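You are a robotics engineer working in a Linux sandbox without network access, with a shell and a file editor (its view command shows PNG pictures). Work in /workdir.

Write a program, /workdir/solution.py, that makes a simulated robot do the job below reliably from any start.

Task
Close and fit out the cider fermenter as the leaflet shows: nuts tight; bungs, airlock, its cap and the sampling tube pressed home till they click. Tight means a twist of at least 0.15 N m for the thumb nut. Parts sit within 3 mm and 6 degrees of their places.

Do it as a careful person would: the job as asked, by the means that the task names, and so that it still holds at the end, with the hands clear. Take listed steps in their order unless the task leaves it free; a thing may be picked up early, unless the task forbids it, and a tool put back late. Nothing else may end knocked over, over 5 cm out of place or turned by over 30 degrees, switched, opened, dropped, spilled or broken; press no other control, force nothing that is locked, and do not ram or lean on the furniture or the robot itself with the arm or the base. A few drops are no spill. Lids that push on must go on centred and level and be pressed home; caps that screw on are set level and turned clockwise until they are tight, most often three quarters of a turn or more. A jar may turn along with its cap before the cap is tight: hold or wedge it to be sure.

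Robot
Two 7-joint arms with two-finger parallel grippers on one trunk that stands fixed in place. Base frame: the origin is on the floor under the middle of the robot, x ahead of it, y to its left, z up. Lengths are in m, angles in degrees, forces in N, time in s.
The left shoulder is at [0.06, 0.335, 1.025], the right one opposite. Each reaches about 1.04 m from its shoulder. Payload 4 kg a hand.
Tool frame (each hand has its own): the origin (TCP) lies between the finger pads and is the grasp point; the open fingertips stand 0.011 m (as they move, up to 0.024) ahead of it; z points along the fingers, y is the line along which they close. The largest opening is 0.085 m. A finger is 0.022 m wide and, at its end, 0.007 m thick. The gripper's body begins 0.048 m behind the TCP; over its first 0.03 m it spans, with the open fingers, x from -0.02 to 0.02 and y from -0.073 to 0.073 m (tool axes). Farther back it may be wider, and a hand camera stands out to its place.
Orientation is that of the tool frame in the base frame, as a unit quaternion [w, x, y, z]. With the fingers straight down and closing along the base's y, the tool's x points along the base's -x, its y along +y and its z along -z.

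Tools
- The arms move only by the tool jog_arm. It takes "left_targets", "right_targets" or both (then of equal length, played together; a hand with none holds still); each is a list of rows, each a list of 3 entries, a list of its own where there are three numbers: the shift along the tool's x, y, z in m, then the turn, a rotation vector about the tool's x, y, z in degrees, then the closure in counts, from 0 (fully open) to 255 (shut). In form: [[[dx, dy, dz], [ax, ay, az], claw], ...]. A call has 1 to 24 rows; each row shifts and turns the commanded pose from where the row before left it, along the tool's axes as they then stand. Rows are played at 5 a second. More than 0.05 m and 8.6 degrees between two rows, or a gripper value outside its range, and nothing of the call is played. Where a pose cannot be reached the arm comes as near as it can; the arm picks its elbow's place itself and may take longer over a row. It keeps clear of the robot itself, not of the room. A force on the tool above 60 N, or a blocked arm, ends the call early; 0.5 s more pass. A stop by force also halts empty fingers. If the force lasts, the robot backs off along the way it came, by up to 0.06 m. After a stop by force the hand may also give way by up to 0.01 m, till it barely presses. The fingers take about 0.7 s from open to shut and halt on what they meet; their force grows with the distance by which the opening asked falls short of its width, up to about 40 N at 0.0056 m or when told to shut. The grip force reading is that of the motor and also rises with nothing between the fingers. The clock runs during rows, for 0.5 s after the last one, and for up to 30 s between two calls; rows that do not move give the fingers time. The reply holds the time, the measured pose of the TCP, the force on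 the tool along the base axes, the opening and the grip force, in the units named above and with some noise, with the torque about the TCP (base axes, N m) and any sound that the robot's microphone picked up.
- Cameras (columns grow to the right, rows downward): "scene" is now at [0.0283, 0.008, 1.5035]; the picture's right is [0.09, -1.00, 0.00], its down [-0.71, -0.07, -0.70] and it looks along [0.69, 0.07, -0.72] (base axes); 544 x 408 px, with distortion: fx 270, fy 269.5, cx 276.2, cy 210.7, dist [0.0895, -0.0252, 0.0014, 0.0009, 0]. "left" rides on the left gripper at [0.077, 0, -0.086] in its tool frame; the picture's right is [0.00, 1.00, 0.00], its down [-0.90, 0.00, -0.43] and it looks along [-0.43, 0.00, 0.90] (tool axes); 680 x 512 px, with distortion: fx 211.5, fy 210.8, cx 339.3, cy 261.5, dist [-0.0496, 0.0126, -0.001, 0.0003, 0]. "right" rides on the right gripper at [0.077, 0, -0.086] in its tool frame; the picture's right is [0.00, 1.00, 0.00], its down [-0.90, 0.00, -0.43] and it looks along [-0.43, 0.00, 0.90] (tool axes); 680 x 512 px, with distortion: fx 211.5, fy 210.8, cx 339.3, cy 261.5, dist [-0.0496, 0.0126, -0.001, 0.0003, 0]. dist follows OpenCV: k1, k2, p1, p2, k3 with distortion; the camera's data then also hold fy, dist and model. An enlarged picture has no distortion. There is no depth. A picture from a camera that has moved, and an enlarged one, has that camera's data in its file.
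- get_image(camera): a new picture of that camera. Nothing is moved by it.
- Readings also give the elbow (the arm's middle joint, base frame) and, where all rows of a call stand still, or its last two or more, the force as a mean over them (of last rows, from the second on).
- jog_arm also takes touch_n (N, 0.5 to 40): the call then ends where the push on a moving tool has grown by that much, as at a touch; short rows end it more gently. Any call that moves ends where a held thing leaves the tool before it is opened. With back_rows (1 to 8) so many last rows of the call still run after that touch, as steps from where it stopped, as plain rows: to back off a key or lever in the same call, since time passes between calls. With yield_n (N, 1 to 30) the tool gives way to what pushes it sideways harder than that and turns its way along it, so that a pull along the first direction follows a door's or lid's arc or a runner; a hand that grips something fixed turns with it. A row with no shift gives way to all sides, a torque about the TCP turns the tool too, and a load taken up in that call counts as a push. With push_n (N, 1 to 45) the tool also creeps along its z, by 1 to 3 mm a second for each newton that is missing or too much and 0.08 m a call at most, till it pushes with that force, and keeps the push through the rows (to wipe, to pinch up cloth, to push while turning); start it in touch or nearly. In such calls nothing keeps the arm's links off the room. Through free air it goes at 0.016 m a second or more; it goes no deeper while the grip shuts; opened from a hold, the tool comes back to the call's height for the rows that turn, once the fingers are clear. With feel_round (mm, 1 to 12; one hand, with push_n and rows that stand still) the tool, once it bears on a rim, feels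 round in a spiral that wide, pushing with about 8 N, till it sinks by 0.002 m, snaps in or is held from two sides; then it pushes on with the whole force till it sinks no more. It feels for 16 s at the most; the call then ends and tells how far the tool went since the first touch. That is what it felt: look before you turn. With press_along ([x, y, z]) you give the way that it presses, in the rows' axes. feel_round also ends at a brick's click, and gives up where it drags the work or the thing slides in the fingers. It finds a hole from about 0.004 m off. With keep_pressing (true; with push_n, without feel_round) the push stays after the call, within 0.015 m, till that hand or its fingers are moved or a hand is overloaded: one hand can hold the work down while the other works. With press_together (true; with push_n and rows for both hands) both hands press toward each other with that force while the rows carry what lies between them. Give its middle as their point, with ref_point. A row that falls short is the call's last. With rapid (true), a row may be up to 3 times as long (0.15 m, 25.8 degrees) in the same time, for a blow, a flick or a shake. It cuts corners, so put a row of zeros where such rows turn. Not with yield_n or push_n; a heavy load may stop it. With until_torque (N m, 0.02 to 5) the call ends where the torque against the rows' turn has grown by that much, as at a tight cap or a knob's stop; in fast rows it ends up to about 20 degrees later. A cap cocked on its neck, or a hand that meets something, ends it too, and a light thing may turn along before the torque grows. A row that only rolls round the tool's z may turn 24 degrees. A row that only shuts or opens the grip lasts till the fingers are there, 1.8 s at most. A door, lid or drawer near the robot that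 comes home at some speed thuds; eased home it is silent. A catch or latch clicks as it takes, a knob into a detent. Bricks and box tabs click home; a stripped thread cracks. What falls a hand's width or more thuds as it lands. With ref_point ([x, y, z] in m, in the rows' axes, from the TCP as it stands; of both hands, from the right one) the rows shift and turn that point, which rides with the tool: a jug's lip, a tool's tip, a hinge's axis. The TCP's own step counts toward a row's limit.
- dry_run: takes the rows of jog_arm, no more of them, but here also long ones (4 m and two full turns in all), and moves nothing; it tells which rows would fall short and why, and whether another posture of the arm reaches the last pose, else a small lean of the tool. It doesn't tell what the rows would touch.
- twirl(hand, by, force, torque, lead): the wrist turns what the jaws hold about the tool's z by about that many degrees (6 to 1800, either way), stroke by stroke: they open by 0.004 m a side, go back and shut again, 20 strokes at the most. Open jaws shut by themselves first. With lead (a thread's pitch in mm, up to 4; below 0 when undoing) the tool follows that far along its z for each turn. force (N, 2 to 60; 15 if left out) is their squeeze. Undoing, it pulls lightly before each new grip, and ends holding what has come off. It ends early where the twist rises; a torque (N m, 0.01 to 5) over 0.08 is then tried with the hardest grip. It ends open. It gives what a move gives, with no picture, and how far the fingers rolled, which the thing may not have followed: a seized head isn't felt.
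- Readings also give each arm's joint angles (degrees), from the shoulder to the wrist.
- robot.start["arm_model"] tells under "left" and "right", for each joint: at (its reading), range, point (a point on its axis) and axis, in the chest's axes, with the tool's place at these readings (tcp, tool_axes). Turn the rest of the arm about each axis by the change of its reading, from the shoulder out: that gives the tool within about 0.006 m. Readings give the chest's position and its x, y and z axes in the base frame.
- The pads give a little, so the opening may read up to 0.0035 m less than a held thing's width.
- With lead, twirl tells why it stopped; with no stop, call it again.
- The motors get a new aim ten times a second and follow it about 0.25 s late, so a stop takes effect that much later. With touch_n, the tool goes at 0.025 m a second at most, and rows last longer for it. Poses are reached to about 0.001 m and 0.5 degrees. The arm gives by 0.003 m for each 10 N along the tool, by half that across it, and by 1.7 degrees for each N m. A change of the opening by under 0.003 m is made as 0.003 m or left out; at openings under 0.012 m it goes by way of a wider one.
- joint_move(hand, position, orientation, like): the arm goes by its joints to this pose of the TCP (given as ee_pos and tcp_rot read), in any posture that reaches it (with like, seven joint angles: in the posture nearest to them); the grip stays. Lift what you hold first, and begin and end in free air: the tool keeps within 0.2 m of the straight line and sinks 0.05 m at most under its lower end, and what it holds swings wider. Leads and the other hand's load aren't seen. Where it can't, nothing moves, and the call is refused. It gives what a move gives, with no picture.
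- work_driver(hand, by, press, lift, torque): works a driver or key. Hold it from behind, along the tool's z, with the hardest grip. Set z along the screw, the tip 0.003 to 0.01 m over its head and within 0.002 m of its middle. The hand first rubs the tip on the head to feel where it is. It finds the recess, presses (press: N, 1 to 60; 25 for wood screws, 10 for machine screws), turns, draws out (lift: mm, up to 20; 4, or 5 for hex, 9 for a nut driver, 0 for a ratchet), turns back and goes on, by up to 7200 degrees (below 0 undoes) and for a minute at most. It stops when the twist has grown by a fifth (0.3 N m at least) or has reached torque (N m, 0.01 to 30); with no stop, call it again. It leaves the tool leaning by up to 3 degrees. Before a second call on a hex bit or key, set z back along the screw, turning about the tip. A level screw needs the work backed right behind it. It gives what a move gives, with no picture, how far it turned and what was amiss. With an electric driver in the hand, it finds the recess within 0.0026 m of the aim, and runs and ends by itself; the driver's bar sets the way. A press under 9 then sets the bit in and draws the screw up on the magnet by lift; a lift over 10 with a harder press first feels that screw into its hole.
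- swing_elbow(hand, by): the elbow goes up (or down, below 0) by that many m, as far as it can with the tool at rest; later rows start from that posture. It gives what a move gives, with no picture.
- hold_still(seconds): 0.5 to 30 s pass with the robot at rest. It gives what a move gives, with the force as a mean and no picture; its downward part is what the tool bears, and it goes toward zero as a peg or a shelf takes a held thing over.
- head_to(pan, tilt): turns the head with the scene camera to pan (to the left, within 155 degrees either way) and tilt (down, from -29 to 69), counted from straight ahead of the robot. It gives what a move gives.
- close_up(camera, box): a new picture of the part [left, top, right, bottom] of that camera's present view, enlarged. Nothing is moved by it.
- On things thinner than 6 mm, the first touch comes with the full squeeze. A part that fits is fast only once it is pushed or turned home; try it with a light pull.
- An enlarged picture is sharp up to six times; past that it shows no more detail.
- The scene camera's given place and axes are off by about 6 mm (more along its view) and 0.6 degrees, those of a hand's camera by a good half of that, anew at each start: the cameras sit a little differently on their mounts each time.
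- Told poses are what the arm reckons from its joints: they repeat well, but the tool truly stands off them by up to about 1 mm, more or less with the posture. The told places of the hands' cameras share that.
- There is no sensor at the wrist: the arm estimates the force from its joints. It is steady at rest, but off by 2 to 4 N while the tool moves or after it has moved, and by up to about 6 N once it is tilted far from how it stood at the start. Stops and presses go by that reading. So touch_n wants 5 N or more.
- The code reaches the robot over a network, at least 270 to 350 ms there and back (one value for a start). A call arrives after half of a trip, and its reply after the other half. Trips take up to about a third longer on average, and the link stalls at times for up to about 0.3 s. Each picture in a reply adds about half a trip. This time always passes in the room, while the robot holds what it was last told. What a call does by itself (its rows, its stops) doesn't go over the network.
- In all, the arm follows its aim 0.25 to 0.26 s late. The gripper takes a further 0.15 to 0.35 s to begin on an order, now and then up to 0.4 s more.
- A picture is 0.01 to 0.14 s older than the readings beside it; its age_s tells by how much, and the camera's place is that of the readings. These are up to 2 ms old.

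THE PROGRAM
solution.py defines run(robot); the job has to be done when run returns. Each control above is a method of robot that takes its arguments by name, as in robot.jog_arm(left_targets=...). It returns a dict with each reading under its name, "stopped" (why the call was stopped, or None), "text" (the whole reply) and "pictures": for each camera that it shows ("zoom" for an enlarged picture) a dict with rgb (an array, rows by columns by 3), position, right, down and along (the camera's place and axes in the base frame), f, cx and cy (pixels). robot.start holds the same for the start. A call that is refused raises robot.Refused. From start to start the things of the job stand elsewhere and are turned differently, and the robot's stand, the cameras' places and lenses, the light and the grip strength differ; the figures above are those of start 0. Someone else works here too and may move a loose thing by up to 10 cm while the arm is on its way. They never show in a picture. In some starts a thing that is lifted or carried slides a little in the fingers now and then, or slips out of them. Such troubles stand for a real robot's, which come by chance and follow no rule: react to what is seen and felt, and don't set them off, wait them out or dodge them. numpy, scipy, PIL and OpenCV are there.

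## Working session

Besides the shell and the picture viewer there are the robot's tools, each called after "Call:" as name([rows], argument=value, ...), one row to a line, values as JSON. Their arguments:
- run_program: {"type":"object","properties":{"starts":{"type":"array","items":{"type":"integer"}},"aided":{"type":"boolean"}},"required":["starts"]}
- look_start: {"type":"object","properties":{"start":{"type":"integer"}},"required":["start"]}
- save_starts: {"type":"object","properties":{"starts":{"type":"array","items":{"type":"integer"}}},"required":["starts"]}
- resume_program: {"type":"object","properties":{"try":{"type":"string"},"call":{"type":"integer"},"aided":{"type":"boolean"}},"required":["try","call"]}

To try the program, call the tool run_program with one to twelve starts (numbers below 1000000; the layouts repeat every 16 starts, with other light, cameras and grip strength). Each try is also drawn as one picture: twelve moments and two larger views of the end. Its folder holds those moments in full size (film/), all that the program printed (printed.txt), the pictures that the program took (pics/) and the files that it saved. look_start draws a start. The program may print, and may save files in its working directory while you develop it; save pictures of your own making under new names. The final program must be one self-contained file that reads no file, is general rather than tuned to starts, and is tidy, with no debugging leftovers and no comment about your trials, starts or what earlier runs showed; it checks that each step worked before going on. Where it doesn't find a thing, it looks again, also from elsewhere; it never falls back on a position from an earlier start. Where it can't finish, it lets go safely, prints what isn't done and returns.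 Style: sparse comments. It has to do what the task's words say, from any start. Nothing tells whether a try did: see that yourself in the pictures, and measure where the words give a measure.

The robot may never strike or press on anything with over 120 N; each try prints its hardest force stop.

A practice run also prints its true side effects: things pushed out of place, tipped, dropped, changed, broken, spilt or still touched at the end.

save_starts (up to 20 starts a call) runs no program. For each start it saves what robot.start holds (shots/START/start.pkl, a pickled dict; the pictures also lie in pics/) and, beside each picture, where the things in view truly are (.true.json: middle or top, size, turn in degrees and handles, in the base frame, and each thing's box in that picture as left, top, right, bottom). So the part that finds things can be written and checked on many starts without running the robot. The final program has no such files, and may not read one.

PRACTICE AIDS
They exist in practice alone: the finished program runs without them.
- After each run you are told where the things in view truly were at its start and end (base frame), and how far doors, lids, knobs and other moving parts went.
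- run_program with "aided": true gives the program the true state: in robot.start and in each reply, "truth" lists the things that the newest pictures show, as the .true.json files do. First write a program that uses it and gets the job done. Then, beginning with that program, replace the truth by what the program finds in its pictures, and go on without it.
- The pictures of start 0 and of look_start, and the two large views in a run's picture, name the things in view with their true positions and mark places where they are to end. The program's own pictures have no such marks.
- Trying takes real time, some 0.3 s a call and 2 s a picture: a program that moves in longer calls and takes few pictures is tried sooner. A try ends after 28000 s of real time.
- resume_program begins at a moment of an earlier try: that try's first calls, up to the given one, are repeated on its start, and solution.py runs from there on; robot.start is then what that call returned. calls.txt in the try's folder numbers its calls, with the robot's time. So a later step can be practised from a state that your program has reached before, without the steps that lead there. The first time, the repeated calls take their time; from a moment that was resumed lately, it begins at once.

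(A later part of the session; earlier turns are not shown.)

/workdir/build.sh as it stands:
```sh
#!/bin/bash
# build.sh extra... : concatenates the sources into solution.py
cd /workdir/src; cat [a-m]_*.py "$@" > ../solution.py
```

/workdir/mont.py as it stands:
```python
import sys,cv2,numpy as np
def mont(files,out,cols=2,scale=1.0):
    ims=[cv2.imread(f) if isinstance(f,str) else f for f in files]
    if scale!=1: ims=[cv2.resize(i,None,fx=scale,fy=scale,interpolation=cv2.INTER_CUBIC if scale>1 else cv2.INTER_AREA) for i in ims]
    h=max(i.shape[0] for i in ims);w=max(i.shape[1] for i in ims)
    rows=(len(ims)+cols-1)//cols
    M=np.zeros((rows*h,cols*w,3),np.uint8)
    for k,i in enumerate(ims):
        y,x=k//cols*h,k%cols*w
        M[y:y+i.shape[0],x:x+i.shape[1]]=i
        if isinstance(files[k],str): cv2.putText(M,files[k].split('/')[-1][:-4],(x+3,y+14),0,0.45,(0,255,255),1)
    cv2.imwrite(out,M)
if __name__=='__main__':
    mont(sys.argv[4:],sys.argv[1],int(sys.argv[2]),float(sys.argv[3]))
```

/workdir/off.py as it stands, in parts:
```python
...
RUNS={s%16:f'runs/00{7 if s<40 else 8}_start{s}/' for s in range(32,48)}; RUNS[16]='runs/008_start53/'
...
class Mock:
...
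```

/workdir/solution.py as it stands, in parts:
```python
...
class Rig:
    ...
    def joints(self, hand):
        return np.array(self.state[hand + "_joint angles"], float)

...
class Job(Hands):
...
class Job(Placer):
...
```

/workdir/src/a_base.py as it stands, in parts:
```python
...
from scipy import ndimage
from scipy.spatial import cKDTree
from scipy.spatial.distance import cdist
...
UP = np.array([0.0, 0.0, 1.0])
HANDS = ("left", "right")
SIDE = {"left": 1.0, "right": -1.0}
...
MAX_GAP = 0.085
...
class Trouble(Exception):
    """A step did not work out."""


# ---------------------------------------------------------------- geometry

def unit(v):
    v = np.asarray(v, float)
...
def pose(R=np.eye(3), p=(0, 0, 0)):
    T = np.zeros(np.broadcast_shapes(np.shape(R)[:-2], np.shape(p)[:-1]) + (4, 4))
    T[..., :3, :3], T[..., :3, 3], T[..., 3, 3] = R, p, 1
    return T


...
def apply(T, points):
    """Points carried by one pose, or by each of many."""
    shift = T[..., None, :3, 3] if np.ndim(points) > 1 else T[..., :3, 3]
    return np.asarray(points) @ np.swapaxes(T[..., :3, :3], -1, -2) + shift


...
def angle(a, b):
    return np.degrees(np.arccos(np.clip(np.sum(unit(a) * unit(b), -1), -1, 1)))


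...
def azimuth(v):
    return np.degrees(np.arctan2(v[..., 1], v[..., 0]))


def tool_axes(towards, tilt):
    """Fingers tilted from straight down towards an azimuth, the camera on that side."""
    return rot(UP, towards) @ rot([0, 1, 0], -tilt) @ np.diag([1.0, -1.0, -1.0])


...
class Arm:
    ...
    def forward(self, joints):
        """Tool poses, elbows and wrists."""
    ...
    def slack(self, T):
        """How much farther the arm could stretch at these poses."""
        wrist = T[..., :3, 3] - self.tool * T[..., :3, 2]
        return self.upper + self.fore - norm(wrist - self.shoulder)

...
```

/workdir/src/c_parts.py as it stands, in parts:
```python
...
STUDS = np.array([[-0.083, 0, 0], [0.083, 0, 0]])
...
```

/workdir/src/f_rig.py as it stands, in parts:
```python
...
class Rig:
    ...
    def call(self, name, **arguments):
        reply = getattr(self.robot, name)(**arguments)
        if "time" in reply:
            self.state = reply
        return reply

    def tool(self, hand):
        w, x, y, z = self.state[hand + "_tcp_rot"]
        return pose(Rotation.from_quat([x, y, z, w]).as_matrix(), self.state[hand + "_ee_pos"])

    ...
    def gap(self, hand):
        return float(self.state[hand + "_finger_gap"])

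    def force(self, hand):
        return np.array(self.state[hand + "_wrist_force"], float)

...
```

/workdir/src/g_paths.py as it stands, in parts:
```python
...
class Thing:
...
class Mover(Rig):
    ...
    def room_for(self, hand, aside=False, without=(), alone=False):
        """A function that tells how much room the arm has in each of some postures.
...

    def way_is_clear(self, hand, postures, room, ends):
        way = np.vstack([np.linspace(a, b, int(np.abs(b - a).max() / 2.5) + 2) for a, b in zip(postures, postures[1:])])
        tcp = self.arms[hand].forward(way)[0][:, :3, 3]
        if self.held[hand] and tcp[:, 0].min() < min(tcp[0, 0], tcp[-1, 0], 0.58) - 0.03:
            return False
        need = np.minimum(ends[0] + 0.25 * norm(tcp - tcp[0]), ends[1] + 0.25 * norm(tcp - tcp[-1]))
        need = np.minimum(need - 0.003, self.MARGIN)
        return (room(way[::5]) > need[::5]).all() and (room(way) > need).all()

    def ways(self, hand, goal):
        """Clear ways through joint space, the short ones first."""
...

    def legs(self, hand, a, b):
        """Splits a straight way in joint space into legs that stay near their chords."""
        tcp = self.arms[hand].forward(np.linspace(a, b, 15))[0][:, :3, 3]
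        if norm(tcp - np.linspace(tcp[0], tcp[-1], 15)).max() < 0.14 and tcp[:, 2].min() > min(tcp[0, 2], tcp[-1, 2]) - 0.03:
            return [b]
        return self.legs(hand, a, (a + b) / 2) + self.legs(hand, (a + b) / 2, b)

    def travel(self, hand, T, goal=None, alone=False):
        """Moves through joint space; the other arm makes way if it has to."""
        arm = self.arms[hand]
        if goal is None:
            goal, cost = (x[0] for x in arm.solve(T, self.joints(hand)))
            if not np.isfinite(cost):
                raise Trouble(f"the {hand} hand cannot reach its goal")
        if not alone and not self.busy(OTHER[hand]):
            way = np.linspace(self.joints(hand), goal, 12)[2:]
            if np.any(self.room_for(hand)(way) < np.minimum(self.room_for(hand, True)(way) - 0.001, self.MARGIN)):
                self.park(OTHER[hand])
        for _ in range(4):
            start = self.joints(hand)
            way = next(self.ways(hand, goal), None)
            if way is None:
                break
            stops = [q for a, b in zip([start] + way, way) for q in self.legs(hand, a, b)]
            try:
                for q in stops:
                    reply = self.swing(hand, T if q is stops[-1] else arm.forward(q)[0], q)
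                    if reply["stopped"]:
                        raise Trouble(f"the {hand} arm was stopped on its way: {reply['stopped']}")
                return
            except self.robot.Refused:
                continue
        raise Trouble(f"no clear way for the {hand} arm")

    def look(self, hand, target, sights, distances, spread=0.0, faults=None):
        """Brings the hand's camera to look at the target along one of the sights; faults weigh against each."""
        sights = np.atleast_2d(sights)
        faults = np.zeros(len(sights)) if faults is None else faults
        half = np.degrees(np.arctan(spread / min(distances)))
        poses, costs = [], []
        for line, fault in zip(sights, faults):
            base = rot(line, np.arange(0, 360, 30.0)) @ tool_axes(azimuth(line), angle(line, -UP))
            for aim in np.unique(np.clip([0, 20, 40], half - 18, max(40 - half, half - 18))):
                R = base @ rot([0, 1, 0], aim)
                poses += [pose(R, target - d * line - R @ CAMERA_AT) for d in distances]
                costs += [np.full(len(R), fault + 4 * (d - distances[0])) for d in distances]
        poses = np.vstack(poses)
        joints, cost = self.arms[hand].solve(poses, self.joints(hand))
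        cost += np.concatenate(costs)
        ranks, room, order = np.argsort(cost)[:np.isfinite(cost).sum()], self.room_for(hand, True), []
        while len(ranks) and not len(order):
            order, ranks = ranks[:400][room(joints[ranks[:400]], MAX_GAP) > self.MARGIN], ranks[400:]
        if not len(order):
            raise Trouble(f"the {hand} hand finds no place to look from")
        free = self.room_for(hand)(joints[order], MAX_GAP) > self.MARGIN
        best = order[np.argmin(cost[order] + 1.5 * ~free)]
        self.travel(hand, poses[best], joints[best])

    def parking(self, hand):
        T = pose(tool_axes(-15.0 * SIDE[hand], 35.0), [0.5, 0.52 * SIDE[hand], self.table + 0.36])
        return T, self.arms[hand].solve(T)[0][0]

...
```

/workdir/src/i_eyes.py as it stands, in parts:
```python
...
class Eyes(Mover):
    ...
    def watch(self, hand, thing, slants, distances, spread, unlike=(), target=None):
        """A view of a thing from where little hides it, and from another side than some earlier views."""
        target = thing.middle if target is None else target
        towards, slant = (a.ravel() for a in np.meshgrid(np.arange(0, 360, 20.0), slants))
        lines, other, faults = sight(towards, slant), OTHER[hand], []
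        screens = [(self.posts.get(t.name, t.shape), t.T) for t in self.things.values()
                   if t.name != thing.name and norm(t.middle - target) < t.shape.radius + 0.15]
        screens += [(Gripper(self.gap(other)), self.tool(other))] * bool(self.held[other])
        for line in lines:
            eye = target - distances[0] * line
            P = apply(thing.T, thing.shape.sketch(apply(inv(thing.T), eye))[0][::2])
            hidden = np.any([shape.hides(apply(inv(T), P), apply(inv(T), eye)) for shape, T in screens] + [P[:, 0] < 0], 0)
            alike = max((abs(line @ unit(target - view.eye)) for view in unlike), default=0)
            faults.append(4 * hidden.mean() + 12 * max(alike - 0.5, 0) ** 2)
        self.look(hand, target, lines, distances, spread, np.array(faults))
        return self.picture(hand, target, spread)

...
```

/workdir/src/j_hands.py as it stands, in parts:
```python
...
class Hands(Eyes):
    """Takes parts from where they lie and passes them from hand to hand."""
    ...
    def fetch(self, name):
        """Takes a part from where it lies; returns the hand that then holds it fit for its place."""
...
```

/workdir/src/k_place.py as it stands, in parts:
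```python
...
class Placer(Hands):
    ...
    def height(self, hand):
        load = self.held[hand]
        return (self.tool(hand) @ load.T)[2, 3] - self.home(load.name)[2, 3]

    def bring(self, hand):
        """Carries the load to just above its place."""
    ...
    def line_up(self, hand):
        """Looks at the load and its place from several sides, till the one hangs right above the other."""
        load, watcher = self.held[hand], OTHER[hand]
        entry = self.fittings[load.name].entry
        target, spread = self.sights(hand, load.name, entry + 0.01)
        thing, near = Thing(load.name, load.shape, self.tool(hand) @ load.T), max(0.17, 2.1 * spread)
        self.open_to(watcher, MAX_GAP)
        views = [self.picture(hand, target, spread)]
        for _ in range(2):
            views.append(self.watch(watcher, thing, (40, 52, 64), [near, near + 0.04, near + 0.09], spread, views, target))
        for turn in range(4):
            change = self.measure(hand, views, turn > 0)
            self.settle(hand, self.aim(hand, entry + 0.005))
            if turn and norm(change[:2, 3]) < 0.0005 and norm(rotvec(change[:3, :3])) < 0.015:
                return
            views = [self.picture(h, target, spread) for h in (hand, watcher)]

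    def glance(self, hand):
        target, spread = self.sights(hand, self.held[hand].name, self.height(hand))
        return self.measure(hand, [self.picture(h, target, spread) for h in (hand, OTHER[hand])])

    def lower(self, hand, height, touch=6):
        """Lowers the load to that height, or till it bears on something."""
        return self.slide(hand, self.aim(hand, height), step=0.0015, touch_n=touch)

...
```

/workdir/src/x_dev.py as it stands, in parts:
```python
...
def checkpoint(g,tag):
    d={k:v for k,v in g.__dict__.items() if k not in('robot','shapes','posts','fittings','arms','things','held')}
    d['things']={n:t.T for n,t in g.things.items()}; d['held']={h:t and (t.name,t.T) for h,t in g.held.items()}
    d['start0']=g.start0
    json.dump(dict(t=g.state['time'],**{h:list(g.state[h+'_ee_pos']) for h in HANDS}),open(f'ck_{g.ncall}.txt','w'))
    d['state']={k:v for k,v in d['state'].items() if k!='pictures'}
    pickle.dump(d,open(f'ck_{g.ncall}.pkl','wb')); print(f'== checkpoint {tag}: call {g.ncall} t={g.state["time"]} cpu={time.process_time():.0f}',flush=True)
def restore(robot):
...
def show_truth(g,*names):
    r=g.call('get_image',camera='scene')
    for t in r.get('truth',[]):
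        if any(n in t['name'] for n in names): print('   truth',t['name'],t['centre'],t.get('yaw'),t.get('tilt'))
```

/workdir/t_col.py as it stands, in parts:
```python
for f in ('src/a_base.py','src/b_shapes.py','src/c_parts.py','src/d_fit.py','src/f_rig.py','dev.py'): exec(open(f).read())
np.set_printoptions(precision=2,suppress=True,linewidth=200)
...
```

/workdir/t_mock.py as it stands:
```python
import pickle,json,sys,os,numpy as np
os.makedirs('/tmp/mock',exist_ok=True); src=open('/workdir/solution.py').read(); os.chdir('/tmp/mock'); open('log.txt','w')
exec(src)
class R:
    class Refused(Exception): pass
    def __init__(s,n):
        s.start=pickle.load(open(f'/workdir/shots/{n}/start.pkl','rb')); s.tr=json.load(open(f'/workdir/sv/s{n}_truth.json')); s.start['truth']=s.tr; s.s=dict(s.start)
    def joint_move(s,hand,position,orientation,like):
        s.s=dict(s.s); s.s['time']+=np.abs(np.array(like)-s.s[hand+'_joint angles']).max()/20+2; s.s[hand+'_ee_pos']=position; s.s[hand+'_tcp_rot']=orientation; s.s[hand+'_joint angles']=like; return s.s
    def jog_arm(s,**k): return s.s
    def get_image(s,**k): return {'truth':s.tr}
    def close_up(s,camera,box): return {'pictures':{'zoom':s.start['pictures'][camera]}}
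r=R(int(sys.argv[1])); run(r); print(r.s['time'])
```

Call:
resume_program(try="009_start0", call=55, aided=true)

```text
start 0: the program ran to its end; ended at 273 s after 73 calls; force stops 0; side effects: none; picture: runs/011_start0/film.png
truly, at the start (base frame, m): cider fermenter middle [0.728, 0.057, 0.828], turned -101.0 degrees; seal ring middle [0.881, -0.321, 0.752], turned -46.0 degrees; fermenter lid middle [0.805, 0.382, 0.771], turned -90.0 degrees; airlock bell middle [0.708, -0.318, 0.767], turned 42.0 degrees; thermometer middle [0.69, -0.217, 0.761], turned 20.0 degrees; thumb nut middle [0.729, 0.204, 0.749], turned 153.0 degrees; thumb nut middle [0.567, 0.232, 0.749], turned 67.0 degrees; red bung middle [0.666, 0.488, 0.764], turned -90.0 degrees; blue bung middle [0.666, 0.436, 0.764], turned -90.0 degrees; yellow bung middle [0.668, 0.533, 0.753], turned 108.0 degrees; airlock body middle [0.584, 0.055, 0.756], turned -51.0 degrees; airlock cap middle [0.728, -0.395, 0.76], turned -177.0 degrees; sampling tube middle [0.714, -0.154, 0.81], turned -76.0 degrees
truly, at the end (base frame, m): cider fermenter middle [0.728, 0.057, 0.828], turned -101.0 degrees; seal ring middle [0.716, 0.06, 0.89], turned -26.0 degrees; fermenter lid middle [0.73, 0.057, 0.904], turned -101.0 degrees; airlock bell middle [0.708, -0.318, 0.767], turned 42.0 degrees; thermometer middle [0.69, -0.217, 0.761], turned 20.0 degrees; thumb nut middle [0.729, 0.204, 0.749], turned 153.0 degrees; thumb nut middle [0.567, 0.232, 0.749], turned 67.0 degrees; red bung middle [0.666, 0.488, 0.764], turned -90.0 degrees; blue bung middle [0.666, 0.436, 0.764], turned -90.0 degrees; yellow bung middle [0.668, 0.533, 0.753], turned 108.0 degrees; airlock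 body middle [0.584, 0.055, 0.756], turned -51.0 degrees; airlock cap middle [0.728, -0.395, 0.76], turned -177.0 degrees; sampling tube middle [0.714, -0.154, 0.81], turned -76.0 degrees
resumed /workdir/runs/009_start0/ck_55.pkl 125.7 125.3
seal ring right 0.0099
  g1 seal ring t=172.6 place [0.63 0.69 0.6 ] shifts [[0.1, 0.1, -0.0], [0.2, 0.1, 0.5], [-0.2, -0.0, 0.2]] part [0.86 0.84 0.81] off [ 0.07 -1.09  0.53] [-0.8 -0.2  0.1]
  g4 seal ring t=175.3 place [0.61 0.62] shifts [[0.0, -0.0, 0.1], [-0.0, -0.0, 0.6]] part [0.87 0.8 ] off [ 0.05 -0.09 -0.23] [-0. -0.  0.]
height 0.0027963559392976123 None
  g6 seal ring t=179.7 place [0.62 0.63] shifts [[0.3, 0.1, -0.2], [-0.1, -0.1, 0.4]] part [0.85 0.8 ] off [0.29 0.15 0.2 ] [-0.   0.1 -0. ]
height 0.002997987031308713
   truth cider fermenter [0.728, 0.057, 0.828] -101.0 0
   truth seal ring [0.716, 0.06, 0.891] -26.0 0
   truth fermenter lid [0.805, 0.382, 0.771] -90.0 0
   truth lid board [0.76, 0.382, 0.752] -90.0 0
   truth cider fermenter leaflet [1.046, 0.338, 0.873] -89.0 0
== checkpoint seal ring: call 91 t=184.6 cpu=5
lid left 0.0292
  g8 lid t=244.0 place [0.   0.66 0.66] shifts [[0.0, 0.0, 0.0], [0.4, 0.1, -0.6], [-0.3, -0.1, -0.5]] part [0.78 0.73 0.62] off [ 0.21 -0.48 -0.03] [-0.4  0.   0.1]
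  g11 lid t=247.0 place [0.  0.7] shifts [[0.0, 0.0, 0.0], [-0.2, 0.3, -0.8]] part [0.8  0.64] off [-0.23 -0.31 -0.31] [ 0.   0.2 -0. ]
height -0.000148057122498213 None
  g13 lid t=254.5 place [0.71 0.83] shifts [[-0.4, -0.4, 0.1], [-0.2, 0.2, -0.4]] part [0.79 0.67] off [0.04 0.07 0.52] [ 0.  -0.  -0.1]
height 0.00036866083050657306
   truth cider fermenter [0.728, 0.057, 0.828] -101.0 0
   truth seal ring [0.716, 0.06, 0.89] -26.0 0
   truth fermenter lid [0.73, 0.057, 0.904] -101.0 0
   truth lid board [0.76, 0.382, 0.752] -90.0 0
== checkpoint lid: call 126 t=259.8 cpu=12
```

```bash
cd /workdir; rm -f .gitignore src/k_job.py; mkdir -p bak; cp -r src bak/src1; ls runs/011_start0 | head -50; python3 mont.py /tmp/m.jpg 3 0.7 runs/011_start0/g00[123]*_o.jpg runs/011_start0/g00[89]*_o.jpg runs/011_start0/g010*_o.jpg
```

```text
calls.txt
ck_126.pkl
ck_126.txt
ck_91.pkl
ck_91.txt
film
film.png
g001_seal_ring.json
g001_seal_ring.png
g001_seal_ring_o.jpg
g002_seal_ring.json
g002_seal_ring.png
g002_seal_ring_o.jpg
g003_seal_ring.json
g003_seal_ring.png
g003_seal_ring_o.jpg
g004_seal_ring.json
g004_seal_ring.png
g004_seal_ring_o.jpg
g005_seal_ring.json
g005_seal_ring.png
g005_seal_ring_o.jpg
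g006_seal_ring.json
g006_seal_ring.png
g006_seal_ring_o.jpg
g007_seal_ring.json
g007_seal_ring.png
g007_seal_ring_o.jpg
g008_lid.json
g008_lid.png
g008_lid_o.jpg
g009_lid.json
g009_lid.png
g009_lid_o.jpg
g010_lid.json
g010_lid.png
g010_lid_o.jpg
g011_lid.json
g011_lid.png
g011_lid_o.jpg
g012_lid.json
g012_lid.png
g012_lid_o.jpg
g013_lid.json
g013_lid.png
g013_lid_o.jpg
g014_lid.json
g014_lid.png
g014_lid_o.jpg
log.txt
```

View /tmp/m.jpg

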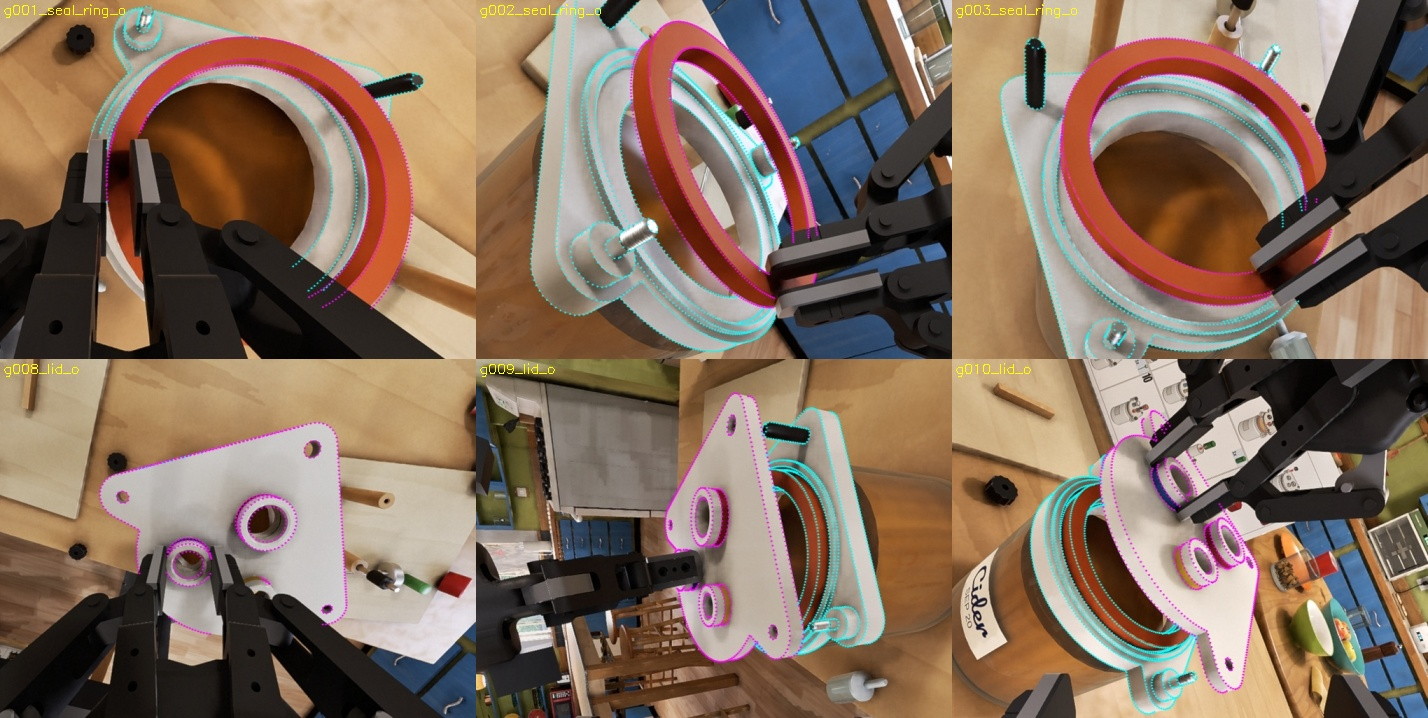

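```bash
cd /workdir; cat > /tmp/r.py <<'EOF'
exec(open('off.py').read())
for s in range(16):
    d=RUNS[s]; st=pickle.load(open(d+'state.pkl','rb')); g=Hands(Mock(s)); J=st['jar2']; out=[]
    for stud in STUDS:
        p=apply(J,stud+UP*(0.172+0.018))
        best=None
        for h in HANDS:
            a=g.arms[h]; az=azimuth(p-a.shoulder)
            sl=[a.slack(pose(tool_axes(az,float(t)),p))*1000 for t in (0,2,4,6)]
            if best is None or sl[0]>best[1][0]: best=(h,sl)
        out.append(f"{best[0][0]} {np.round(best[1])}")
    print(s,J[:2,3].round(3),round(azimuth(J[:3,0])),out, g.arms['left'].shoulder.round(3))
EOF
OMP_NUM_THREADS=1 python3 /tmp/r.py
```

```text
0 [0.717 0.061] -101 ['l [ 5. 16. 26. 37.]', 'r [-8.  2. 12. 23.]'] [0.06  0.33  1.025]
1 [0.68  0.041] -86 ['l [52. 63. 73. 84.]', 'r [14. 25. 35. 46.]'] [0.06  0.33  1.025]
2 [ 0.668 -0.018] -76 ['l [55. 65. 75. 86.]', 'r [32. 42. 52. 63.]'] [0.06  0.33  1.025]
3 [0.653 0.077] -84 ['l [ 90. 100. 111. 121.]', 'r [18. 28. 39. 49.]'] [0.06  0.33  1.025]
4 [0.694 0.022] -90 ['l [30. 40. 50. 61.]', 'r [14. 24. 34. 45.]'] [0.06  0.33  1.025]
5 [0.656 0.111] -92 ['l [ 85.  95. 106. 116.]', 'l [35. 46. 56. 67.]'] [0.06  0.33  1.025]
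6 [0.68  0.095] -85 ['l [ 69.  79.  89. 100.]', 'l [-1. 10. 20. 31.]'] [0.06  0.33  1.025]
7 [0.665 0.006] -108 ['l [26. 36. 46. 57.]', 'r [66. 76. 86. 97.]'] [0.06  0.33  1.025]
8 [0.664 0.03 ] -80 ['l [ 70.  80.  91. 101.]', 'r [24. 34. 45. 55.]'] [0.06  0.33  1.025]
9 [0.698 0.111] -114 ['l [16. 27. 37. 48.]', 'l [29. 40. 50. 61.]'] [0.06  0.33  1.025]
10 [0.648 0.021] -90 ['l [ 70.  80.  91. 101.]', 'r [54. 65. 75. 86.]'] [0.06  0.33  1.025]
11 [ 0.689 -0.005] -90 ['l [24. 34. 45. 55.]', 'r [28. 38. 48. 59.]'] [0.06  0.33  1.025]
12 [0.649 0.021] -90 ['l [ 69.  80.  90. 100.]', 'r [54. 64. 74. 85.]'] [0.06  0.33  1.025]
13 [0.702 0.057] -97 ['l [23. 33. 43. 54.]', 'r [ 2. 12. 23. 33.]'] [0.06  0.33  1.025]
14 [0.679 0.145] -91 ['l [ 71.  81.  91. 102.]', 'l [29. 39. 49. 60.]'] [0.06  0.33  1.025]
15 [0.654 0.131] -87 ['l [ 97. 107. 118. 128.]', 'l [39. 50. 60. 71.]'] [0.06  0.33  1.025]
```

```bash
cd /workdir; cat > src/x_t3.py <<'EOF'
def tail(r): return ' ; '.join(l for l in r['text'].split('\n') if not l.startswith(('left_','right_','time','chest','head pan','left joints','right joints','truth')))
def run(robot):
    g,res=restore(robot)
    name='first nut'
    hand=g.fetch(name); print(name,hand,g.gap(hand), angle(g.tool(hand)[:3,2],-UP))
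    g.bring(hand); g.line_up(hand)
    checkpoint(g,'lined')
    r=g.lower(hand,-0.001); print('height',g.height(hand),tail(r),g.force(hand))
    g.glance(hand); print('height',g.height(hand))
    show_truth(g,'nut')
    r=g.call('twirl',hand=hand,by=720,force=20,torque=0.25,lead=1.0); print(tail(r), g.tool(hand)[:3,3])
    show_truth(g,'nut')
    r=g.call('twirl',hand=hand,by=1800,force=20,torque=0.25,lead=1.0); print(tail(r), g.tool(hand)[:3,3])
    show_truth(g,'nut')
    r=g.call('twirl',hand=hand,by=1800,force=20,torque=0.25,lead=1.0); print(tail(r), g.tool(hand)[:3,3])
    show_truth(g,'nut')
EOF
./build.sh x_log.py x_dev.py x_t3.py
```

```text
(no output)
```

Call:
resume_program(try="011_start0", call=126, aided=true)

```text
start 0: the program crashed; ended at 294 s after 19 calls; force stops 0; side effects: wj thumb nut1 is still touched; picture: runs/012_start0/film.png
truly, at the start (base frame, m): cider fermenter middle [0.728, 0.057, 0.828], turned -101.0 degrees; seal ring middle [0.881, -0.321, 0.752], turned -46.0 degrees; fermenter lid middle [0.805, 0.382, 0.771], turned -90.0 degrees; airlock bell middle [0.708, -0.318, 0.767], turned 42.0 degrees; thermometer middle [0.69, -0.217, 0.761], turned 20.0 degrees; thumb nut middle [0.729, 0.204, 0.749], turned 153.0 degrees; thumb nut middle [0.567, 0.232, 0.749], turned 67.0 degrees; red bung middle [0.666, 0.488, 0.764], turned -90.0 degrees; blue bung middle [0.666, 0.436, 0.764], turned -90.0 degrees; yellow bung middle [0.668, 0.533, 0.753], turned 108.0 degrees; airlock body middle [0.584, 0.055, 0.756], turned -51.0 degrees; airlock cap middle [0.728, -0.395, 0.76], turned -177.0 degrees; sampling tube middle [0.714, -0.154, 0.81], turned -76.0 degrees
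truly, at the end (base frame, m): cider fermenter middle [0.728, 0.057, 0.828], turned -101.0 degrees; seal ring middle [0.716, 0.06, 0.89], turned -26.0 degrees; fermenter lid middle [0.73, 0.057, 0.904], turned -101.0 degrees; airlock bell middle [0.708, -0.318, 0.767], turned 42.0 degrees; thumb nut middle [0.729, 0.204, 0.749], turned 153.0 degrees; thumb nut middle [0.733, 0.141, 0.937], turned 87.0 degrees; red bung middle [0.666, 0.488, 0.764], turned -90.0 degrees; blue bung middle [0.666, 0.436, 0.764], turned -90.0 degrees; yellow bung middle [0.668, 0.533, 0.753], turned 108.0 degrees; airlock body middle [0.584, 0.055, 0.756], turned -51.0 degrees; airlock cap middle [0.728, -0.395, 0.76], turned -177.0 degrees; sampling tube middle [0.714, -0.154, 0.81], turned -76.0 degrees; lid board middle [0.76, 0.382, 0.752], turned -90.0 degrees; airlock board middle [0.736, -0.246, 0.78], turned -76.0 degrees; cider fermenter leaflet middle [1.046, 0.338, 0.873], turned -89.0 degrees
resumed /workdir/runs/011_start0/ck_126.pkl 260.2 259.8
first nut left 0.0269 5.088394925476372
Traceback (most recent call last):
  File "solution.py", line 1974, in run
    g.bring(hand); g.line_up(hand)
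                   ~~~~~~~~~^^^^^^
  File "solution.py", line 1870, in line_up
    views.append(self.watch(watcher, thing, (40, 52, 64), [near, near + 0.04, near + 0.09], spread, views, target))
                 ~~~~~~~~~~^^^^^^^^^^^^^^^^^^^^^^^^^^^^^^^^^^^^^^^^^^^^^^^^^^^^^^^^^^^^^^^^^^^^^^^^^^^^^^^^^^^^^^^
  File "solution.py", line 1541, in watch
    self.look(hand, target, lines, distances, spread, np.array(faults))
    ~~~~~~~~~^^^^^^^^^^^^^^^^^^^^^^^^^^^^^^^^^^^^^^^^^^^^^^^^^^^^^^^^^^
  File "solution.py", line 1210, in look
    self.travel(hand, poses[best], joints[best])
    ~~~~~~~~~~~^^^^^^^^^^^^^^^^^^^^^^^^^^^^^^^^^
  File "solution.py", line 1186, in travel
    raise Trouble(f"no clear way for the {hand} arm")
<run_path>.Trouble: no clear way for the right arm
```

```bash
cd /workdir; cut -c1-260 runs/012_start0/log.txt | tail -9; cat t_mock2.py | head -40
```

```text
#137 jog_arm left {'touch_n': 7} rows=9 t=279.6 p=[0.5624, 0.2348, 0.7663] q=[-2, 46, -19, 98, 22, 34, 2] F=[0.6, 0.2, 1.3] M=[-0.02, 0.06, -0.02] gap=0.0357 gf=0.1 | 
#138 jog_arm left {} rows=2 t=281.5 p=[0.5626, 0.2349, 0.7663] q=[-2, 46, -19, 98, 22, 34, 2] F=[0.4, 0.3, 1.6] M=[0.0, 0.04, 0.01] gap=0.0269 gf=40.2 | 
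#139 jog_arm left {} rows=2 t=282.8 p=[0.562, 0.235, 0.7803] q=[-3, 45, -20, 98, 21, 36, 2] F=[0.0, 0.1, 0.4] M=[-0.15, -0.04, -0.12] gap=0.0269 gf=39.9 | 
#140 jog_arm left {} rows=5 t=284.8 p=[0.5624, 0.2342, 0.8398] q=[-4, 40, -22, 95, 18, 44, 5] F=[0.7, -0.4, -1.6] M=[0.01, 0.01, -0.07] gap=0.0269 gf=39.9 | 
#141 joint_move left {'position': [0.644, 0.184, 0.935], 'like': [8.756, 42.516, -15.316, 65.791, 15.775, 69.592, -6.123]} rows=0 t=287.4 p=[0.6443, 0.1831, 0.9353] q=[9, 43, -15, 65, 16, 70, -6] F=[0.4, 0.0, -1.0] M=[-0.12, -0.08, -0.05] gap=0.0269 gf=39.7 | 
#142 joint_move left {'position': [0.728, 0.142, 0.984], 'like': [12.789, 58.075, -16.443, 24.551, 14.843, 93.351, -8.61]} rows=0 t=290.3 p=[0.7272, 0.141, 0.9834] q=[14, 58, -14, 24, 13, 93, -8] F=[0.5, -0.4, 0.2] M=[-0.12, 0.12, -0.25] gap=0.0269 gf=40.1 | 
#143 jog_arm left {} rows=2 t=291.6 p=[0.7278, 0.1417, 0.9547] q=[12, 58, -17, 31, 15, 87, -10] F=[0.0, 0.0, -0.5] M=[-0.01, 0.01, -0.11] gap=0.0269 gf=40.3 | 
#144 jog_arm right {} rows=2 t=292.9 p=[0.6157, -0.0301, 0.9671] q=[7, 39, -23, 126, 3, -54, 69] F=[2.4, -0.2, -0.6] M=[0.11, 0.14, 0.33] gap=0.0853 gf=0.0 | 
#145 close_up  {'camera': 'left', 'box': [255, 228, 421, 353]}
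exec(open('/workdir/t_mock.py').read().split('r=R(')[0])
r=R(int(sys.argv[1])); g=Eyes(r); t=[t for t in r.tr if 'cider' in t['name']][0]
g.things['jar']=Thing('jar',g.shapes['jar'],pose(rot(UP,t['yaw']),[*t['centre'][:2],0.74]))
for h in HANDS: g.park(h)
top=apply(g.things['jar'].T,UP*SEAT)
for hand in HANDS:
    for towards, slant, distance in ((10, 35, 0.27), (0, 5, 0.24), (-70, 35, 0.3)):
        g.look(hand, top, sight([towards * SIDE[hand]], [slant]), [distance, distance + 0.04], 0.09)
V=g.sweep_table(); print(len(V),r.s['time'])
```

```bash
cd /workdir; python3 - <<'EOF'
f='src/g_paths.py'
s=open(f).read()
a=s.index('    def way_is_clear('); b=s.index('    def legs(')
s=s[:a]+'''    def way(self, hand, goal, detour):
        """A short clear way through a net of random postures, or None."""
        arm, room = self.arms[hand], self.room_for(hand)
        ends = np.array([self.joints(hand), goal])
        places, spare = arm.forward(ends)[0][:, :3, 3], room(ends)
        edge = min(*places[:, 0], 0.6) - 0.02 if self.held[hand] else -1

        def clear(postures):
            tcp = arm.forward(postures)[0][:, :3, 3]
            need = np.minimum((spare + 0.25 * cdist(tcp, places)).min(1) - 0.003, self.MARGIN)
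            return (room(postures) > need) & (tcp[:, 0] > edge)

        def passable(a, b):
            postures = np.linspace(a, b, int(np.abs(b - a).max() / 2.5) + 2)
            return clear(postures[2::6]).all() and clear(postures).all() if len(postures) > 2 else True

        if not detour and passable(*ends):
            return [goal]
        for spread in (12, 25, 35):
            shares = np.clip(self.dice.uniform(-0.4, 1.4, (260, 1)), 0, 1)
            nodes = ends[0] + shares * (goal - ends[0])
            nodes += (self.parking(hand)[1] - nodes) * self.dice.uniform(0, 1, (260, 1)) ** 4 * (spread > 12)
            nodes += spread * self.dice.uniform(0.2, 1, (260, 1)) * self.dice.normal([0, -0.6, 0, 0, 0, 0, 0], 1, (260, 7))
            nodes = np.clip(nodes, arm.limits[:, 0] + 6, arm.limits[:, 1] - 6)
            nodes = np.vstack([ends, nodes[clear(nodes)][:130]])
            lengths, known = cdist(nodes, nodes, "chebyshev") + 0.2 * cdist(nodes, nodes, "cityblock") + 15, set()
            lengths[0, 1] = 0
            for _ in range(400):
                before, chain = dijkstra(lengths, indices=0, return_predecessors=True)[1], [1]
                while chain[-1] > 0:
                    chain.append(before[chain[-1]])
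                if chain[-1] < 0:
                    break
                for b, a in zip(chain, chain[1:]):
                    if (a, b) not in known and not passable(nodes[a], nodes[b]):
                        lengths[a, b] = lengths[b, a] = 0
                        break
                    known.add((a, b))
                else:
                    return list(nodes[chain[-2::-1]])

'''+s[b:]
s=s.replace('''        for _ in range(4):
            start = self.joints(hand)
            way = next(self.ways(hand, goal), None)
''','''        for attempt in range(4):
            start = self.joints(hand)
            way = self.way(hand, goal, attempt > 0)
''')
open(f,'w').write(s)
s=open('src/a_base.py').read()
s=s.replace('from scipy.spatial import cKDTree','from scipy.sparse.csgraph import dijkstra\nfrom scipy.spatial import cKDTree')
open('src/a_base.py','w').write(s)
s=open('src/x_dev.py').read()
s+='''
def tail(r): return ' ; '.join(l for l in r['text'].split('\\n') if not l.startswith(('left_','right_','time','chest','head pan','left joints','right joints','truth')))
def run(robot):
    g,res=restore(robot)
    try: main(g,res)
    except Exception:
        checkpoint(g,'crash'); import traceback; print(''.join(traceback.format_exc().splitlines(True)[3:]).replace('  File "solution.py", ','').translate({94:None,126:None}))
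'''
open('src/x_dev.py','w').write(s)
s=open('src/x_t3.py').read()
s=s[s.index('def run'):].replace("def run(robot):\n    g,res=restore(robot)\n","def main(g,res):\n")
open('src/x_t3.py','w').write(s)
s=open('off.py').read()
s+='''
def load_ck(f):
    d=pickle.load(open(f,'rb'))
    class R:
        start=d['start0']
        class Refused(Exception): pass
    g=Job(R); th,he=d.pop('things'),d.pop('held'); g.__dict__.update(d)
    g.things={n:Thing(n,g.shapes[n],T) for n,T in th.items()}; g.held={h:t and Thing(t[0],g.shapes[t[0]],t[1]) for h,t in he.items()}
    return g
'''
open('off.py','w').write(s)
EOF
./build.sh x_log.py x_dev.py x_t3.py
```

```text
(no output)
```

Call:
resume_program(try="011_start0", call=126, aided=true)

```text
start 0: the program ran to its end; ended at 319 s after 32 calls; force stops 0; side effects: wj thumb nut1 is still touched; picture: runs/013_start0/film.png
truly, at the start (base frame, m): cider fermenter middle [0.728, 0.057, 0.828], turned -101.0 degrees; seal ring middle [0.881, -0.321, 0.752], turned -46.0 degrees; fermenter lid middle [0.805, 0.382, 0.771], turned -90.0 degrees; airlock bell middle [0.708, -0.318, 0.767], turned 42.0 degrees; thermometer middle [0.69, -0.217, 0.761], turned 20.0 degrees; thumb nut middle [0.729, 0.204, 0.749], turned 153.0 degrees; thumb nut middle [0.567, 0.232, 0.749], turned 67.0 degrees; red bung middle [0.666, 0.488, 0.764], turned -90.0 degrees; blue bung middle [0.666, 0.436, 0.764], turned -90.0 degrees; yellow bung middle [0.668, 0.533, 0.753], turned 108.0 degrees; airlock body middle [0.584, 0.055, 0.756], turned -51.0 degrees; airlock cap middle [0.728, -0.395, 0.76], turned -177.0 degrees; sampling tube middle [0.714, -0.154, 0.81], turned -76.0 degrees
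truly, at the end (base frame, m): cider fermenter middle [0.728, 0.057, 0.828], turned -101.0 degrees; seal ring middle [0.716, 0.06, 0.89], turned -26.0 degrees; fermenter lid middle [0.73, 0.057, 0.904], turned -101.0 degrees; airlock bell middle [0.708, -0.318, 0.767], turned 42.0 degrees; thermometer middle [0.69, -0.217, 0.761], turned 20.0 degrees; thumb nut middle [0.729, 0.204, 0.749], turned 153.0 degrees; thumb nut middle [0.733, 0.141, 0.936], turned 86.0 degrees; red bung middle [0.666, 0.488, 0.764], turned -90.0 degrees; blue bung middle [0.666, 0.436, 0.764], turned -90.0 degrees; yellow bung middle [0.668, 0.533, 0.753], turned 108.0 degrees; airlock body middle [0.584, 0.055, 0.756], turned -51.0 degrees; airlock cap middle [0.728, -0.395, 0.76], turned -177.0 degrees; sampling tube middle [0.714, -0.154, 0.81], turned -76.0 degrees; lid board middle [0.76, 0.382, 0.752], turned -90.0 degrees; cider fermenter leaflet middle [1.046, 0.338, 0.873], turned -89.0 degrees; airlock board middle [0.736, -0.246, 0.78], turned -76.0 degrees
resumed /workdir/runs/011_start0/ck_126.pkl 260.2 259.8
first nut left 0.0269 4.644825750111946
== checkpoint crash: call 158 t=317.9 cpu=9
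         
line 1997, in main
    g.bring(hand); g.line_up(hand)
                   
line 1888, in line_up
    views.append(self.watch(watcher, thing, (40, 52, 64), [near, near + 0.04, near + 0.09], spread, views, target))
                 
line 1559, in watch
    self.look(hand, target, lines, distances, spread, np.array(faults))
    
line 1228, in look
    self.travel(hand, poses[best], joints[best])
    
line 1204, in travel
    raise Trouble(f"no clear way for the {hand} arm")
<run_path>.Trouble: no clear way for the right arm
```

```bash
cd /workdir; cut -c1-250 runs/013_start0/log.txt | tail -15; cat > /tmp/d.py <<'EOF'
exec(open('off.py').read())
g=load_ck('runs/013_start0/ck_158.pkl')
print(g.joints('right'), g.room_for('right')(g.joints('right')[None]), g.claims)
EOF
OMP_NUM_THREADS=1 python3 /tmp/d.py
```

```text
#144 close_up  {'camera': 'left', 'box': [283, 222, 396, 308]}
#145 jog_arm left {} rows=1 t=293.7 p=[0.56, 0.236, 0.7911] q=[-3, 44, -20, 97, 20, 38, 4] F=[0.5, 0.7, 0.1] M=[-0.24, 0.1, 0.08] gap=0.0357 gf=0.1 | 
#146 jog_arm left {'touch_n': 7} rows=9 t=296.5 p=[0.5616, 0.2351, 0.7665] q=[-2, 47, -19, 97, 21, 35, 3] F=[0.5, -0.3, -0.3] M=[-0.22, 0.13, -0.01] gap=0.0357 gf=0.0 | 
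#147 jog_arm left {} rows=2 t=298.4 p=[0.5617, 0.235, 0.7667] q=[-2, 47, -19, 97, 21, 35, 3] F=[0.5, -0.3, 0.0] M=[-0.2, 0.12, 0.0] gap=0.0269 gf=40.0 | 
#148 jog_arm left {} rows=2 t=299.7 p=[0.5617, 0.2354, 0.7804] q=[-3, 45, -19, 97, 20, 37, 3] F=[-0.2, -0.4, -1.6] M=[0.03, -0.05, -0.08] gap=0.0269 gf=40.2 | 
#149 jog_arm left {} rows=4 t=301.3 p=[0.5618, 0.2357, 0.8407] q=[-4, 40, -22, 94, 17, 45, 6] F=[0.1, 0.5, -0.2] M=[-0.23, 0.01, -0.06] gap=0.0269 gf=39.9 | 
#150 joint_move left {'position': [0.666, 0.109, 1.007], 'like': [9.846, 42.815, -22.688, 53.511, 15.17, 76.129, -4.134]} rows=0 t=304.4 p=[0.6663, 0.1087, 1.0072] q=[11, 43, -20, 53, 14, 76, -3] F=[-1.0, 0.1, -0.4] M=[-0.06, -0.16, -0.12] gap=0.0269
#151 joint_move left {'position': [0.728, 0.142, 0.984], 'like': [12.789, 58.075, -16.443, 24.551, 14.843, 93.351, -8.61]} rows=0 t=306.8 p=[0.7279, 0.142, 0.9833] q=[13, 59, -15, 24, 14, 93, -8] F=[0.1, -0.1, -1.5] M=[-0.26, -0.11, -0.07] gap=0.0269
#152 jog_arm left {} rows=2 t=308.1 p=[0.7276, 0.1422, 0.9532] q=[12, 58, -15, 31, 14, 87, -9] F=[0.1, -0.3, 0.0] M=[-0.1, -0.04, -0.09] gap=0.0269 gf=39.6 | 
#153 jog_arm right {} rows=2 t=309.3 p=[0.6157, -0.0301, 0.9671] q=[7, 39, -23, 126, 3, -54, 69] F=[0.1, 0.0, -0.3] M=[0.12, 0.15, 0.3] gap=0.0853 gf=0.0 | 
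#154 close_up  {'camera': 'left', 'box': [255, 227, 423, 354]}
#155 joint_move right {'position': [0.558, 0.175, 0.904], 'like': [16.813, 57.577, -35.411, 112.887, 5.498, -54.874, 76.185]} rows=0 t=312.9 p=[0.5585, 0.1746, 0.9051] q=[16, 59, -36, 112, 5, -55, 78] F=[0.2, 1.0, 1.1] M=[-0.19, 0.21, 0.23] gap=0.085
#156 joint_move right {'position': [0.583, 0.202, 0.94], 'like': [42.579, 66.256, -34.947, 93.657, -36.878, -89.763, 43.647]} rows=0 t=316.2 p=[0.5838, 0.2013, 0.9404] q=[43, 67, -34, 93, -37, -89, 43] F=[0.4, 1.9, -0.4] M=[0.21, 0.18, -0.12] gap=0.0
#157 joint_move right {'position': [0.63, 0.141, 0.943], 'like': [43.072, 68.741, -31.99, 85.425, -45.724, -95.305, 40.439]} rows=0 t=317.9 p=[0.6303, 0.1405, 0.9428] q=[44, 69, -31, 85, -46, -95, 40] F=[0.0, 1.2, 0.6] M=[0.18, 0.41, 0.02] gap=0.0853
#158 close_up  {'camera': 'right', 'box': [282, 223, 395, 309]}
[ 43.8  69.3 -30.8  84.7 -46.  -94.8  39.6] [0.0256] {'left': [array([ 11.4057,  57.5992, -16.9561,  35.3455,  15.1889,  83.4396, -10.2672]), array([ 11.8797,  57.4935, -16.8066,  31.5318,  14.9994,  87.2121,  -9.665 ]), array([ 12.3653,  56.7637, -16.6908,  27.756 ,  14.8248,  91.5757,  -9.1194])], 'right': []}
```

```bash
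cd /workdir; python3 - <<'EOF'
def sub(f,a,b,c=1):
    s=open(f).read(); assert a in s,(f,a); open(f,'w').write(s.replace(a,b,c))
f='src/g_paths.py'
s=open(f).read()
a=s.index('        ranks, room, order = np.argsort(cost)'); b=s.index('    def parking(')
s=s[:a]+'''        cost += 3 * np.maximum(-poses[:, 1, 3] * SIDE[hand], 0) + 1.5 * np.maximum(poses[:, 2, 2], 0)
        ranks, room, found = np.argsort(cost)[:np.isfinite(cost).sum()], self.room_for(hand, True), {}
        while len(ranks) and cost[ranks[0]] < min(found.values(), default=np.inf):
            some, ranks = ranks[:300], ranks[300:]
            spare = room(joints[some], MAX_GAP)
            some, spare = some[spare > self.MARGIN], spare[spare > self.MARGIN]
            if len(some):
                blocked = self.room_for(hand)(joints[some], MAX_GAP) < self.MARGIN
                found.update(zip(some, cost[some] + 1.5 * blocked + 1.5 * np.maximum(1 - spare / 0.06, 0)))
        for _ in range(3):
            if found:
                best = min(found, key=found.get)
                try:
                    return self.travel(hand, poses[best], joints[best])
                except NoWay:
                    found = {k: cost for k, cost in found.items() if np.abs(joints[k] - joints[best]).max() > 35}
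        raise Trouble(f"the {hand} hand finds no place to look from")

'''+s[b:]
s=s.replace('raise Trouble(f"no clear way for the {hand} arm")','raise NoWay(f"no clear way for the {hand} arm")')
open(f,'w').write(s)
sub('src/a_base.py','''    """A step did not work out."""
''','''    """A step did not work out."""


class NoWay(Trouble):
    """An arm cannot get to its goal."""
''')
sub('src/i_eyes.py','faults.append(4 * hidden.mean()','faults.append(3 * hidden.mean()')
sub('src/k_place.py','''        for _ in range(2):
            views.append(self.watch(watcher, thing, (40, 52, 64), [near, near + 0.04, near + 0.09], spread, views, target))
''','''        views.append(self.watch(watcher, thing, (40, 52, 64), [near, near + 0.05, near + 0.11], spread, views, target))
''')
EOF
./build.sh x_log.py x_dev.py x_t3.py
```

```text
(no output)
```

Call:
resume_program(try="011_start0", call=126, aided=true)

```text
start 0: the program ran to its end; ended at 286 s after 14 calls; force stops 0; side effects: none; picture: runs/014_start0/film.png
truly, at the start (base frame, m): cider fermenter middle [0.728, 0.057, 0.828], turned -101.0 degrees; seal ring middle [0.881, -0.321, 0.752], turned -46.0 degrees; fermenter lid middle [0.805, 0.382, 0.771], turned -90.0 degrees; airlock bell middle [0.708, -0.318, 0.767], turned 42.0 degrees; thermometer middle [0.69, -0.217, 0.761], turned 20.0 degrees; thumb nut middle [0.729, 0.204, 0.749], turned 153.0 degrees; thumb nut middle [0.567, 0.232, 0.749], turned 67.0 degrees; red bung middle [0.666, 0.488, 0.764], turned -90.0 degrees; blue bung middle [0.666, 0.436, 0.764], turned -90.0 degrees; yellow bung middle [0.668, 0.533, 0.753], turned 108.0 degrees; airlock body middle [0.584, 0.055, 0.756], turned -51.0 degrees; airlock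 cap middle [0.728, -0.395, 0.76], turned -177.0 degrees; sampling tube middle [0.714, -0.154, 0.81], turned -76.0 degrees
truly, at the end (base frame, m): cider fermenter middle [0.728, 0.057, 0.828], turned -101.0 degrees; seal ring middle [0.716, 0.06, 0.89], turned -26.0 degrees; fermenter lid middle [0.73, 0.057, 0.904], turned -101.0 degrees; airlock bell middle [0.708, -0.318, 0.767], turned 42.0 degrees; thermometer middle [0.69, -0.217, 0.761], turned 20.0 degrees; thumb nut middle [0.729, 0.204, 0.749], turned 153.0 degrees; thumb nut middle [0.567, 0.232, 0.749], turned 67.0 degrees; red bung middle [0.666, 0.488, 0.764], turned -90.0 degrees; blue bung middle [0.666, 0.436, 0.764], turned -90.0 degrees; yellow bung middle [0.668, 0.533, 0.753], turned 108.0 degrees; airlock body middle [0.584, 0.055, 0.756], turned -51.0 degrees; airlock cap middle [0.728, -0.395, 0.76], turned -177.0 degrees; sampling tube middle [0.714, -0.154, 0.81], turned -76.0 degrees; lid board middle [0.76, 0.382, 0.752], turned -90.0 degrees; airlock board middle [0.736, -0.246, 0.78], turned -76.0 degrees
resumed /workdir/runs/011_start0/ck_126.pkl 260.2 259.8
== checkpoint crash: call 140 t=285.1 cpu=8
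         
line 2008, in main
    hand=g.fetch(name); print(name,hand,g.gap(hand), angle(g.tool(hand)[:3,2],-UP))
line 1782, in fetch
    self.locate(name)
    
line 1621, in locate
    raise Trouble(f"the {name} could not be made out")
<run_path>.Trouble: the first nut could not be made out
```

```bash
cd /workdir; ls runs/014_start0 runs/014_start0/pics | tr '\n' ' '; cut -c1-220 runs/014_start0/log.txt; df -h /workdir | tail -1; du -sh runs
```

```text
runs/014_start0: calls.txt ck_140.pkl ck_140.txt film film.png log.txt pics printed.txt solution.py  runs/014_start0/pics: 159_scene.json 159_scene.png 162_zoom.json 162_zoom.png 164_zoom.json 164_zoom.png 166_zoom.json 166_zoom.png 169_zoom.json 169_zoom.png 171_zoom.json 171_zoom.png 174_zoom.json 174_zoom.png #127 joint_move left {'position': [0.649, 0.214, 0.943], 'like': [9.891, 51.869, -10.052, 45.152, 11.734, 91.692, -38.612]} rows=0 t=262.3 p=[0.6486, 0.2148, 0.9438] q=[10, 52, -9, 45, 11, 91, -38] F=[0.6, 0.0, -0.3] M=[
#128 joint_move left {'position': [0.587, 0.24, 0.822], 'like': [-2.329, 65.41, -16.458, 46.722, 1.231, 95.814, -28.45]} rows=0 t=264.0 p=[0.587, 0.2395, 0.8225] q=[-3, 66, -18, 46, 2, 96, -29] F=[0.0, 1.2, 1.0] M=[-0.2,
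#129 close_up  {'camera': 'left', 'box': [254, 177, 422, 303]}
#130 joint_move left {'position': [0.524, 0.259, 0.85], 'like': [6.643, 42.201, -22.07, 89.893, 33.957, 66.848, 6.844]} rows=0 t=267.9 p=[0.5236, 0.2595, 0.8504] q=[7, 42, -21, 89, 33, 66, 8] F=[1.1, 0.3, -1.2] M=[0.05, 
#131 close_up  {'camera': 'left', 'box': [246, 91, 432, 231]}
#132 joint_move left {'position': [0.473, 0.223, 0.863], 'like': [10.798, 38.057, -23.926, 96.111, 32.157, 66.586, 0.409]} rows=0 t=272.3 p=[0.4737, 0.2224, 0.8628] q=[10, 39, -25, 96, 33, 67, 0] F=[1.4, -0.4, -1.4] M=[0
#133 close_up  {'camera': 'left', 'box': [247, 93, 431, 232]}
#134 joint_move left {'position': [0.522, 0.228, 0.83], 'like': [-24.415, 55.092, -37.294, 82.118, 0.484, 66.762, -18.508]} rows=0 t=275.7 p=[0.5228, 0.2279, 0.8301] q=[-24, 56, -38, 81, 2, 67, -19] F=[-0.9, 1.0, 0.7] M=
#135 close_up  {'camera': 'left', 'box': [254, 178, 422, 304]}
#136 joint_move left {'position': [0.557, 0.253, 0.821], 'like': [-24.246, 51.172, -39.304, 86.358, 12.446, 56.266, -24.98]} rows=0 t=280.4 p=[0.5568, 0.2521, 0.8214] q=[-23, 52, -37, 85, 11, 56, -24] F=[-1.4, 0.4, 0.1] 
#137 close_up  {'camera': 'left', 'box': [254, 176, 422, 303]}
#138 joint_move left {'position': [0.512, 0.271, 0.794], 'like': [-8.858, 45.448, -27.518, 95.541, 24.914, 52.869, -13.998]} rows=0 t=282.9 p=[0.5112, 0.2698, 0.7943] q=[-8, 46, -27, 95, 25, 52, -14] F=[0.2, -0.4, 0.0] M
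#139 joint_move left {'position': [0.55, 0.221, 0.816], 'like': [9.625, 42.486, -22.174, 97.517, 44.736, 50.936, -4.393]} rows=0 t=285.1 p=[0.5499, 0.2209, 0.8162] q=[8, 43, -24, 97, 46, 52, -5] F=[0.4, -0.9, -2.4] M=[0.
#140 close_up  {'camera': 'left', 'box': [255, 190, 422, 316]}
/dev/vda        252G  2.5G   79G   4% /
917M	runs
```

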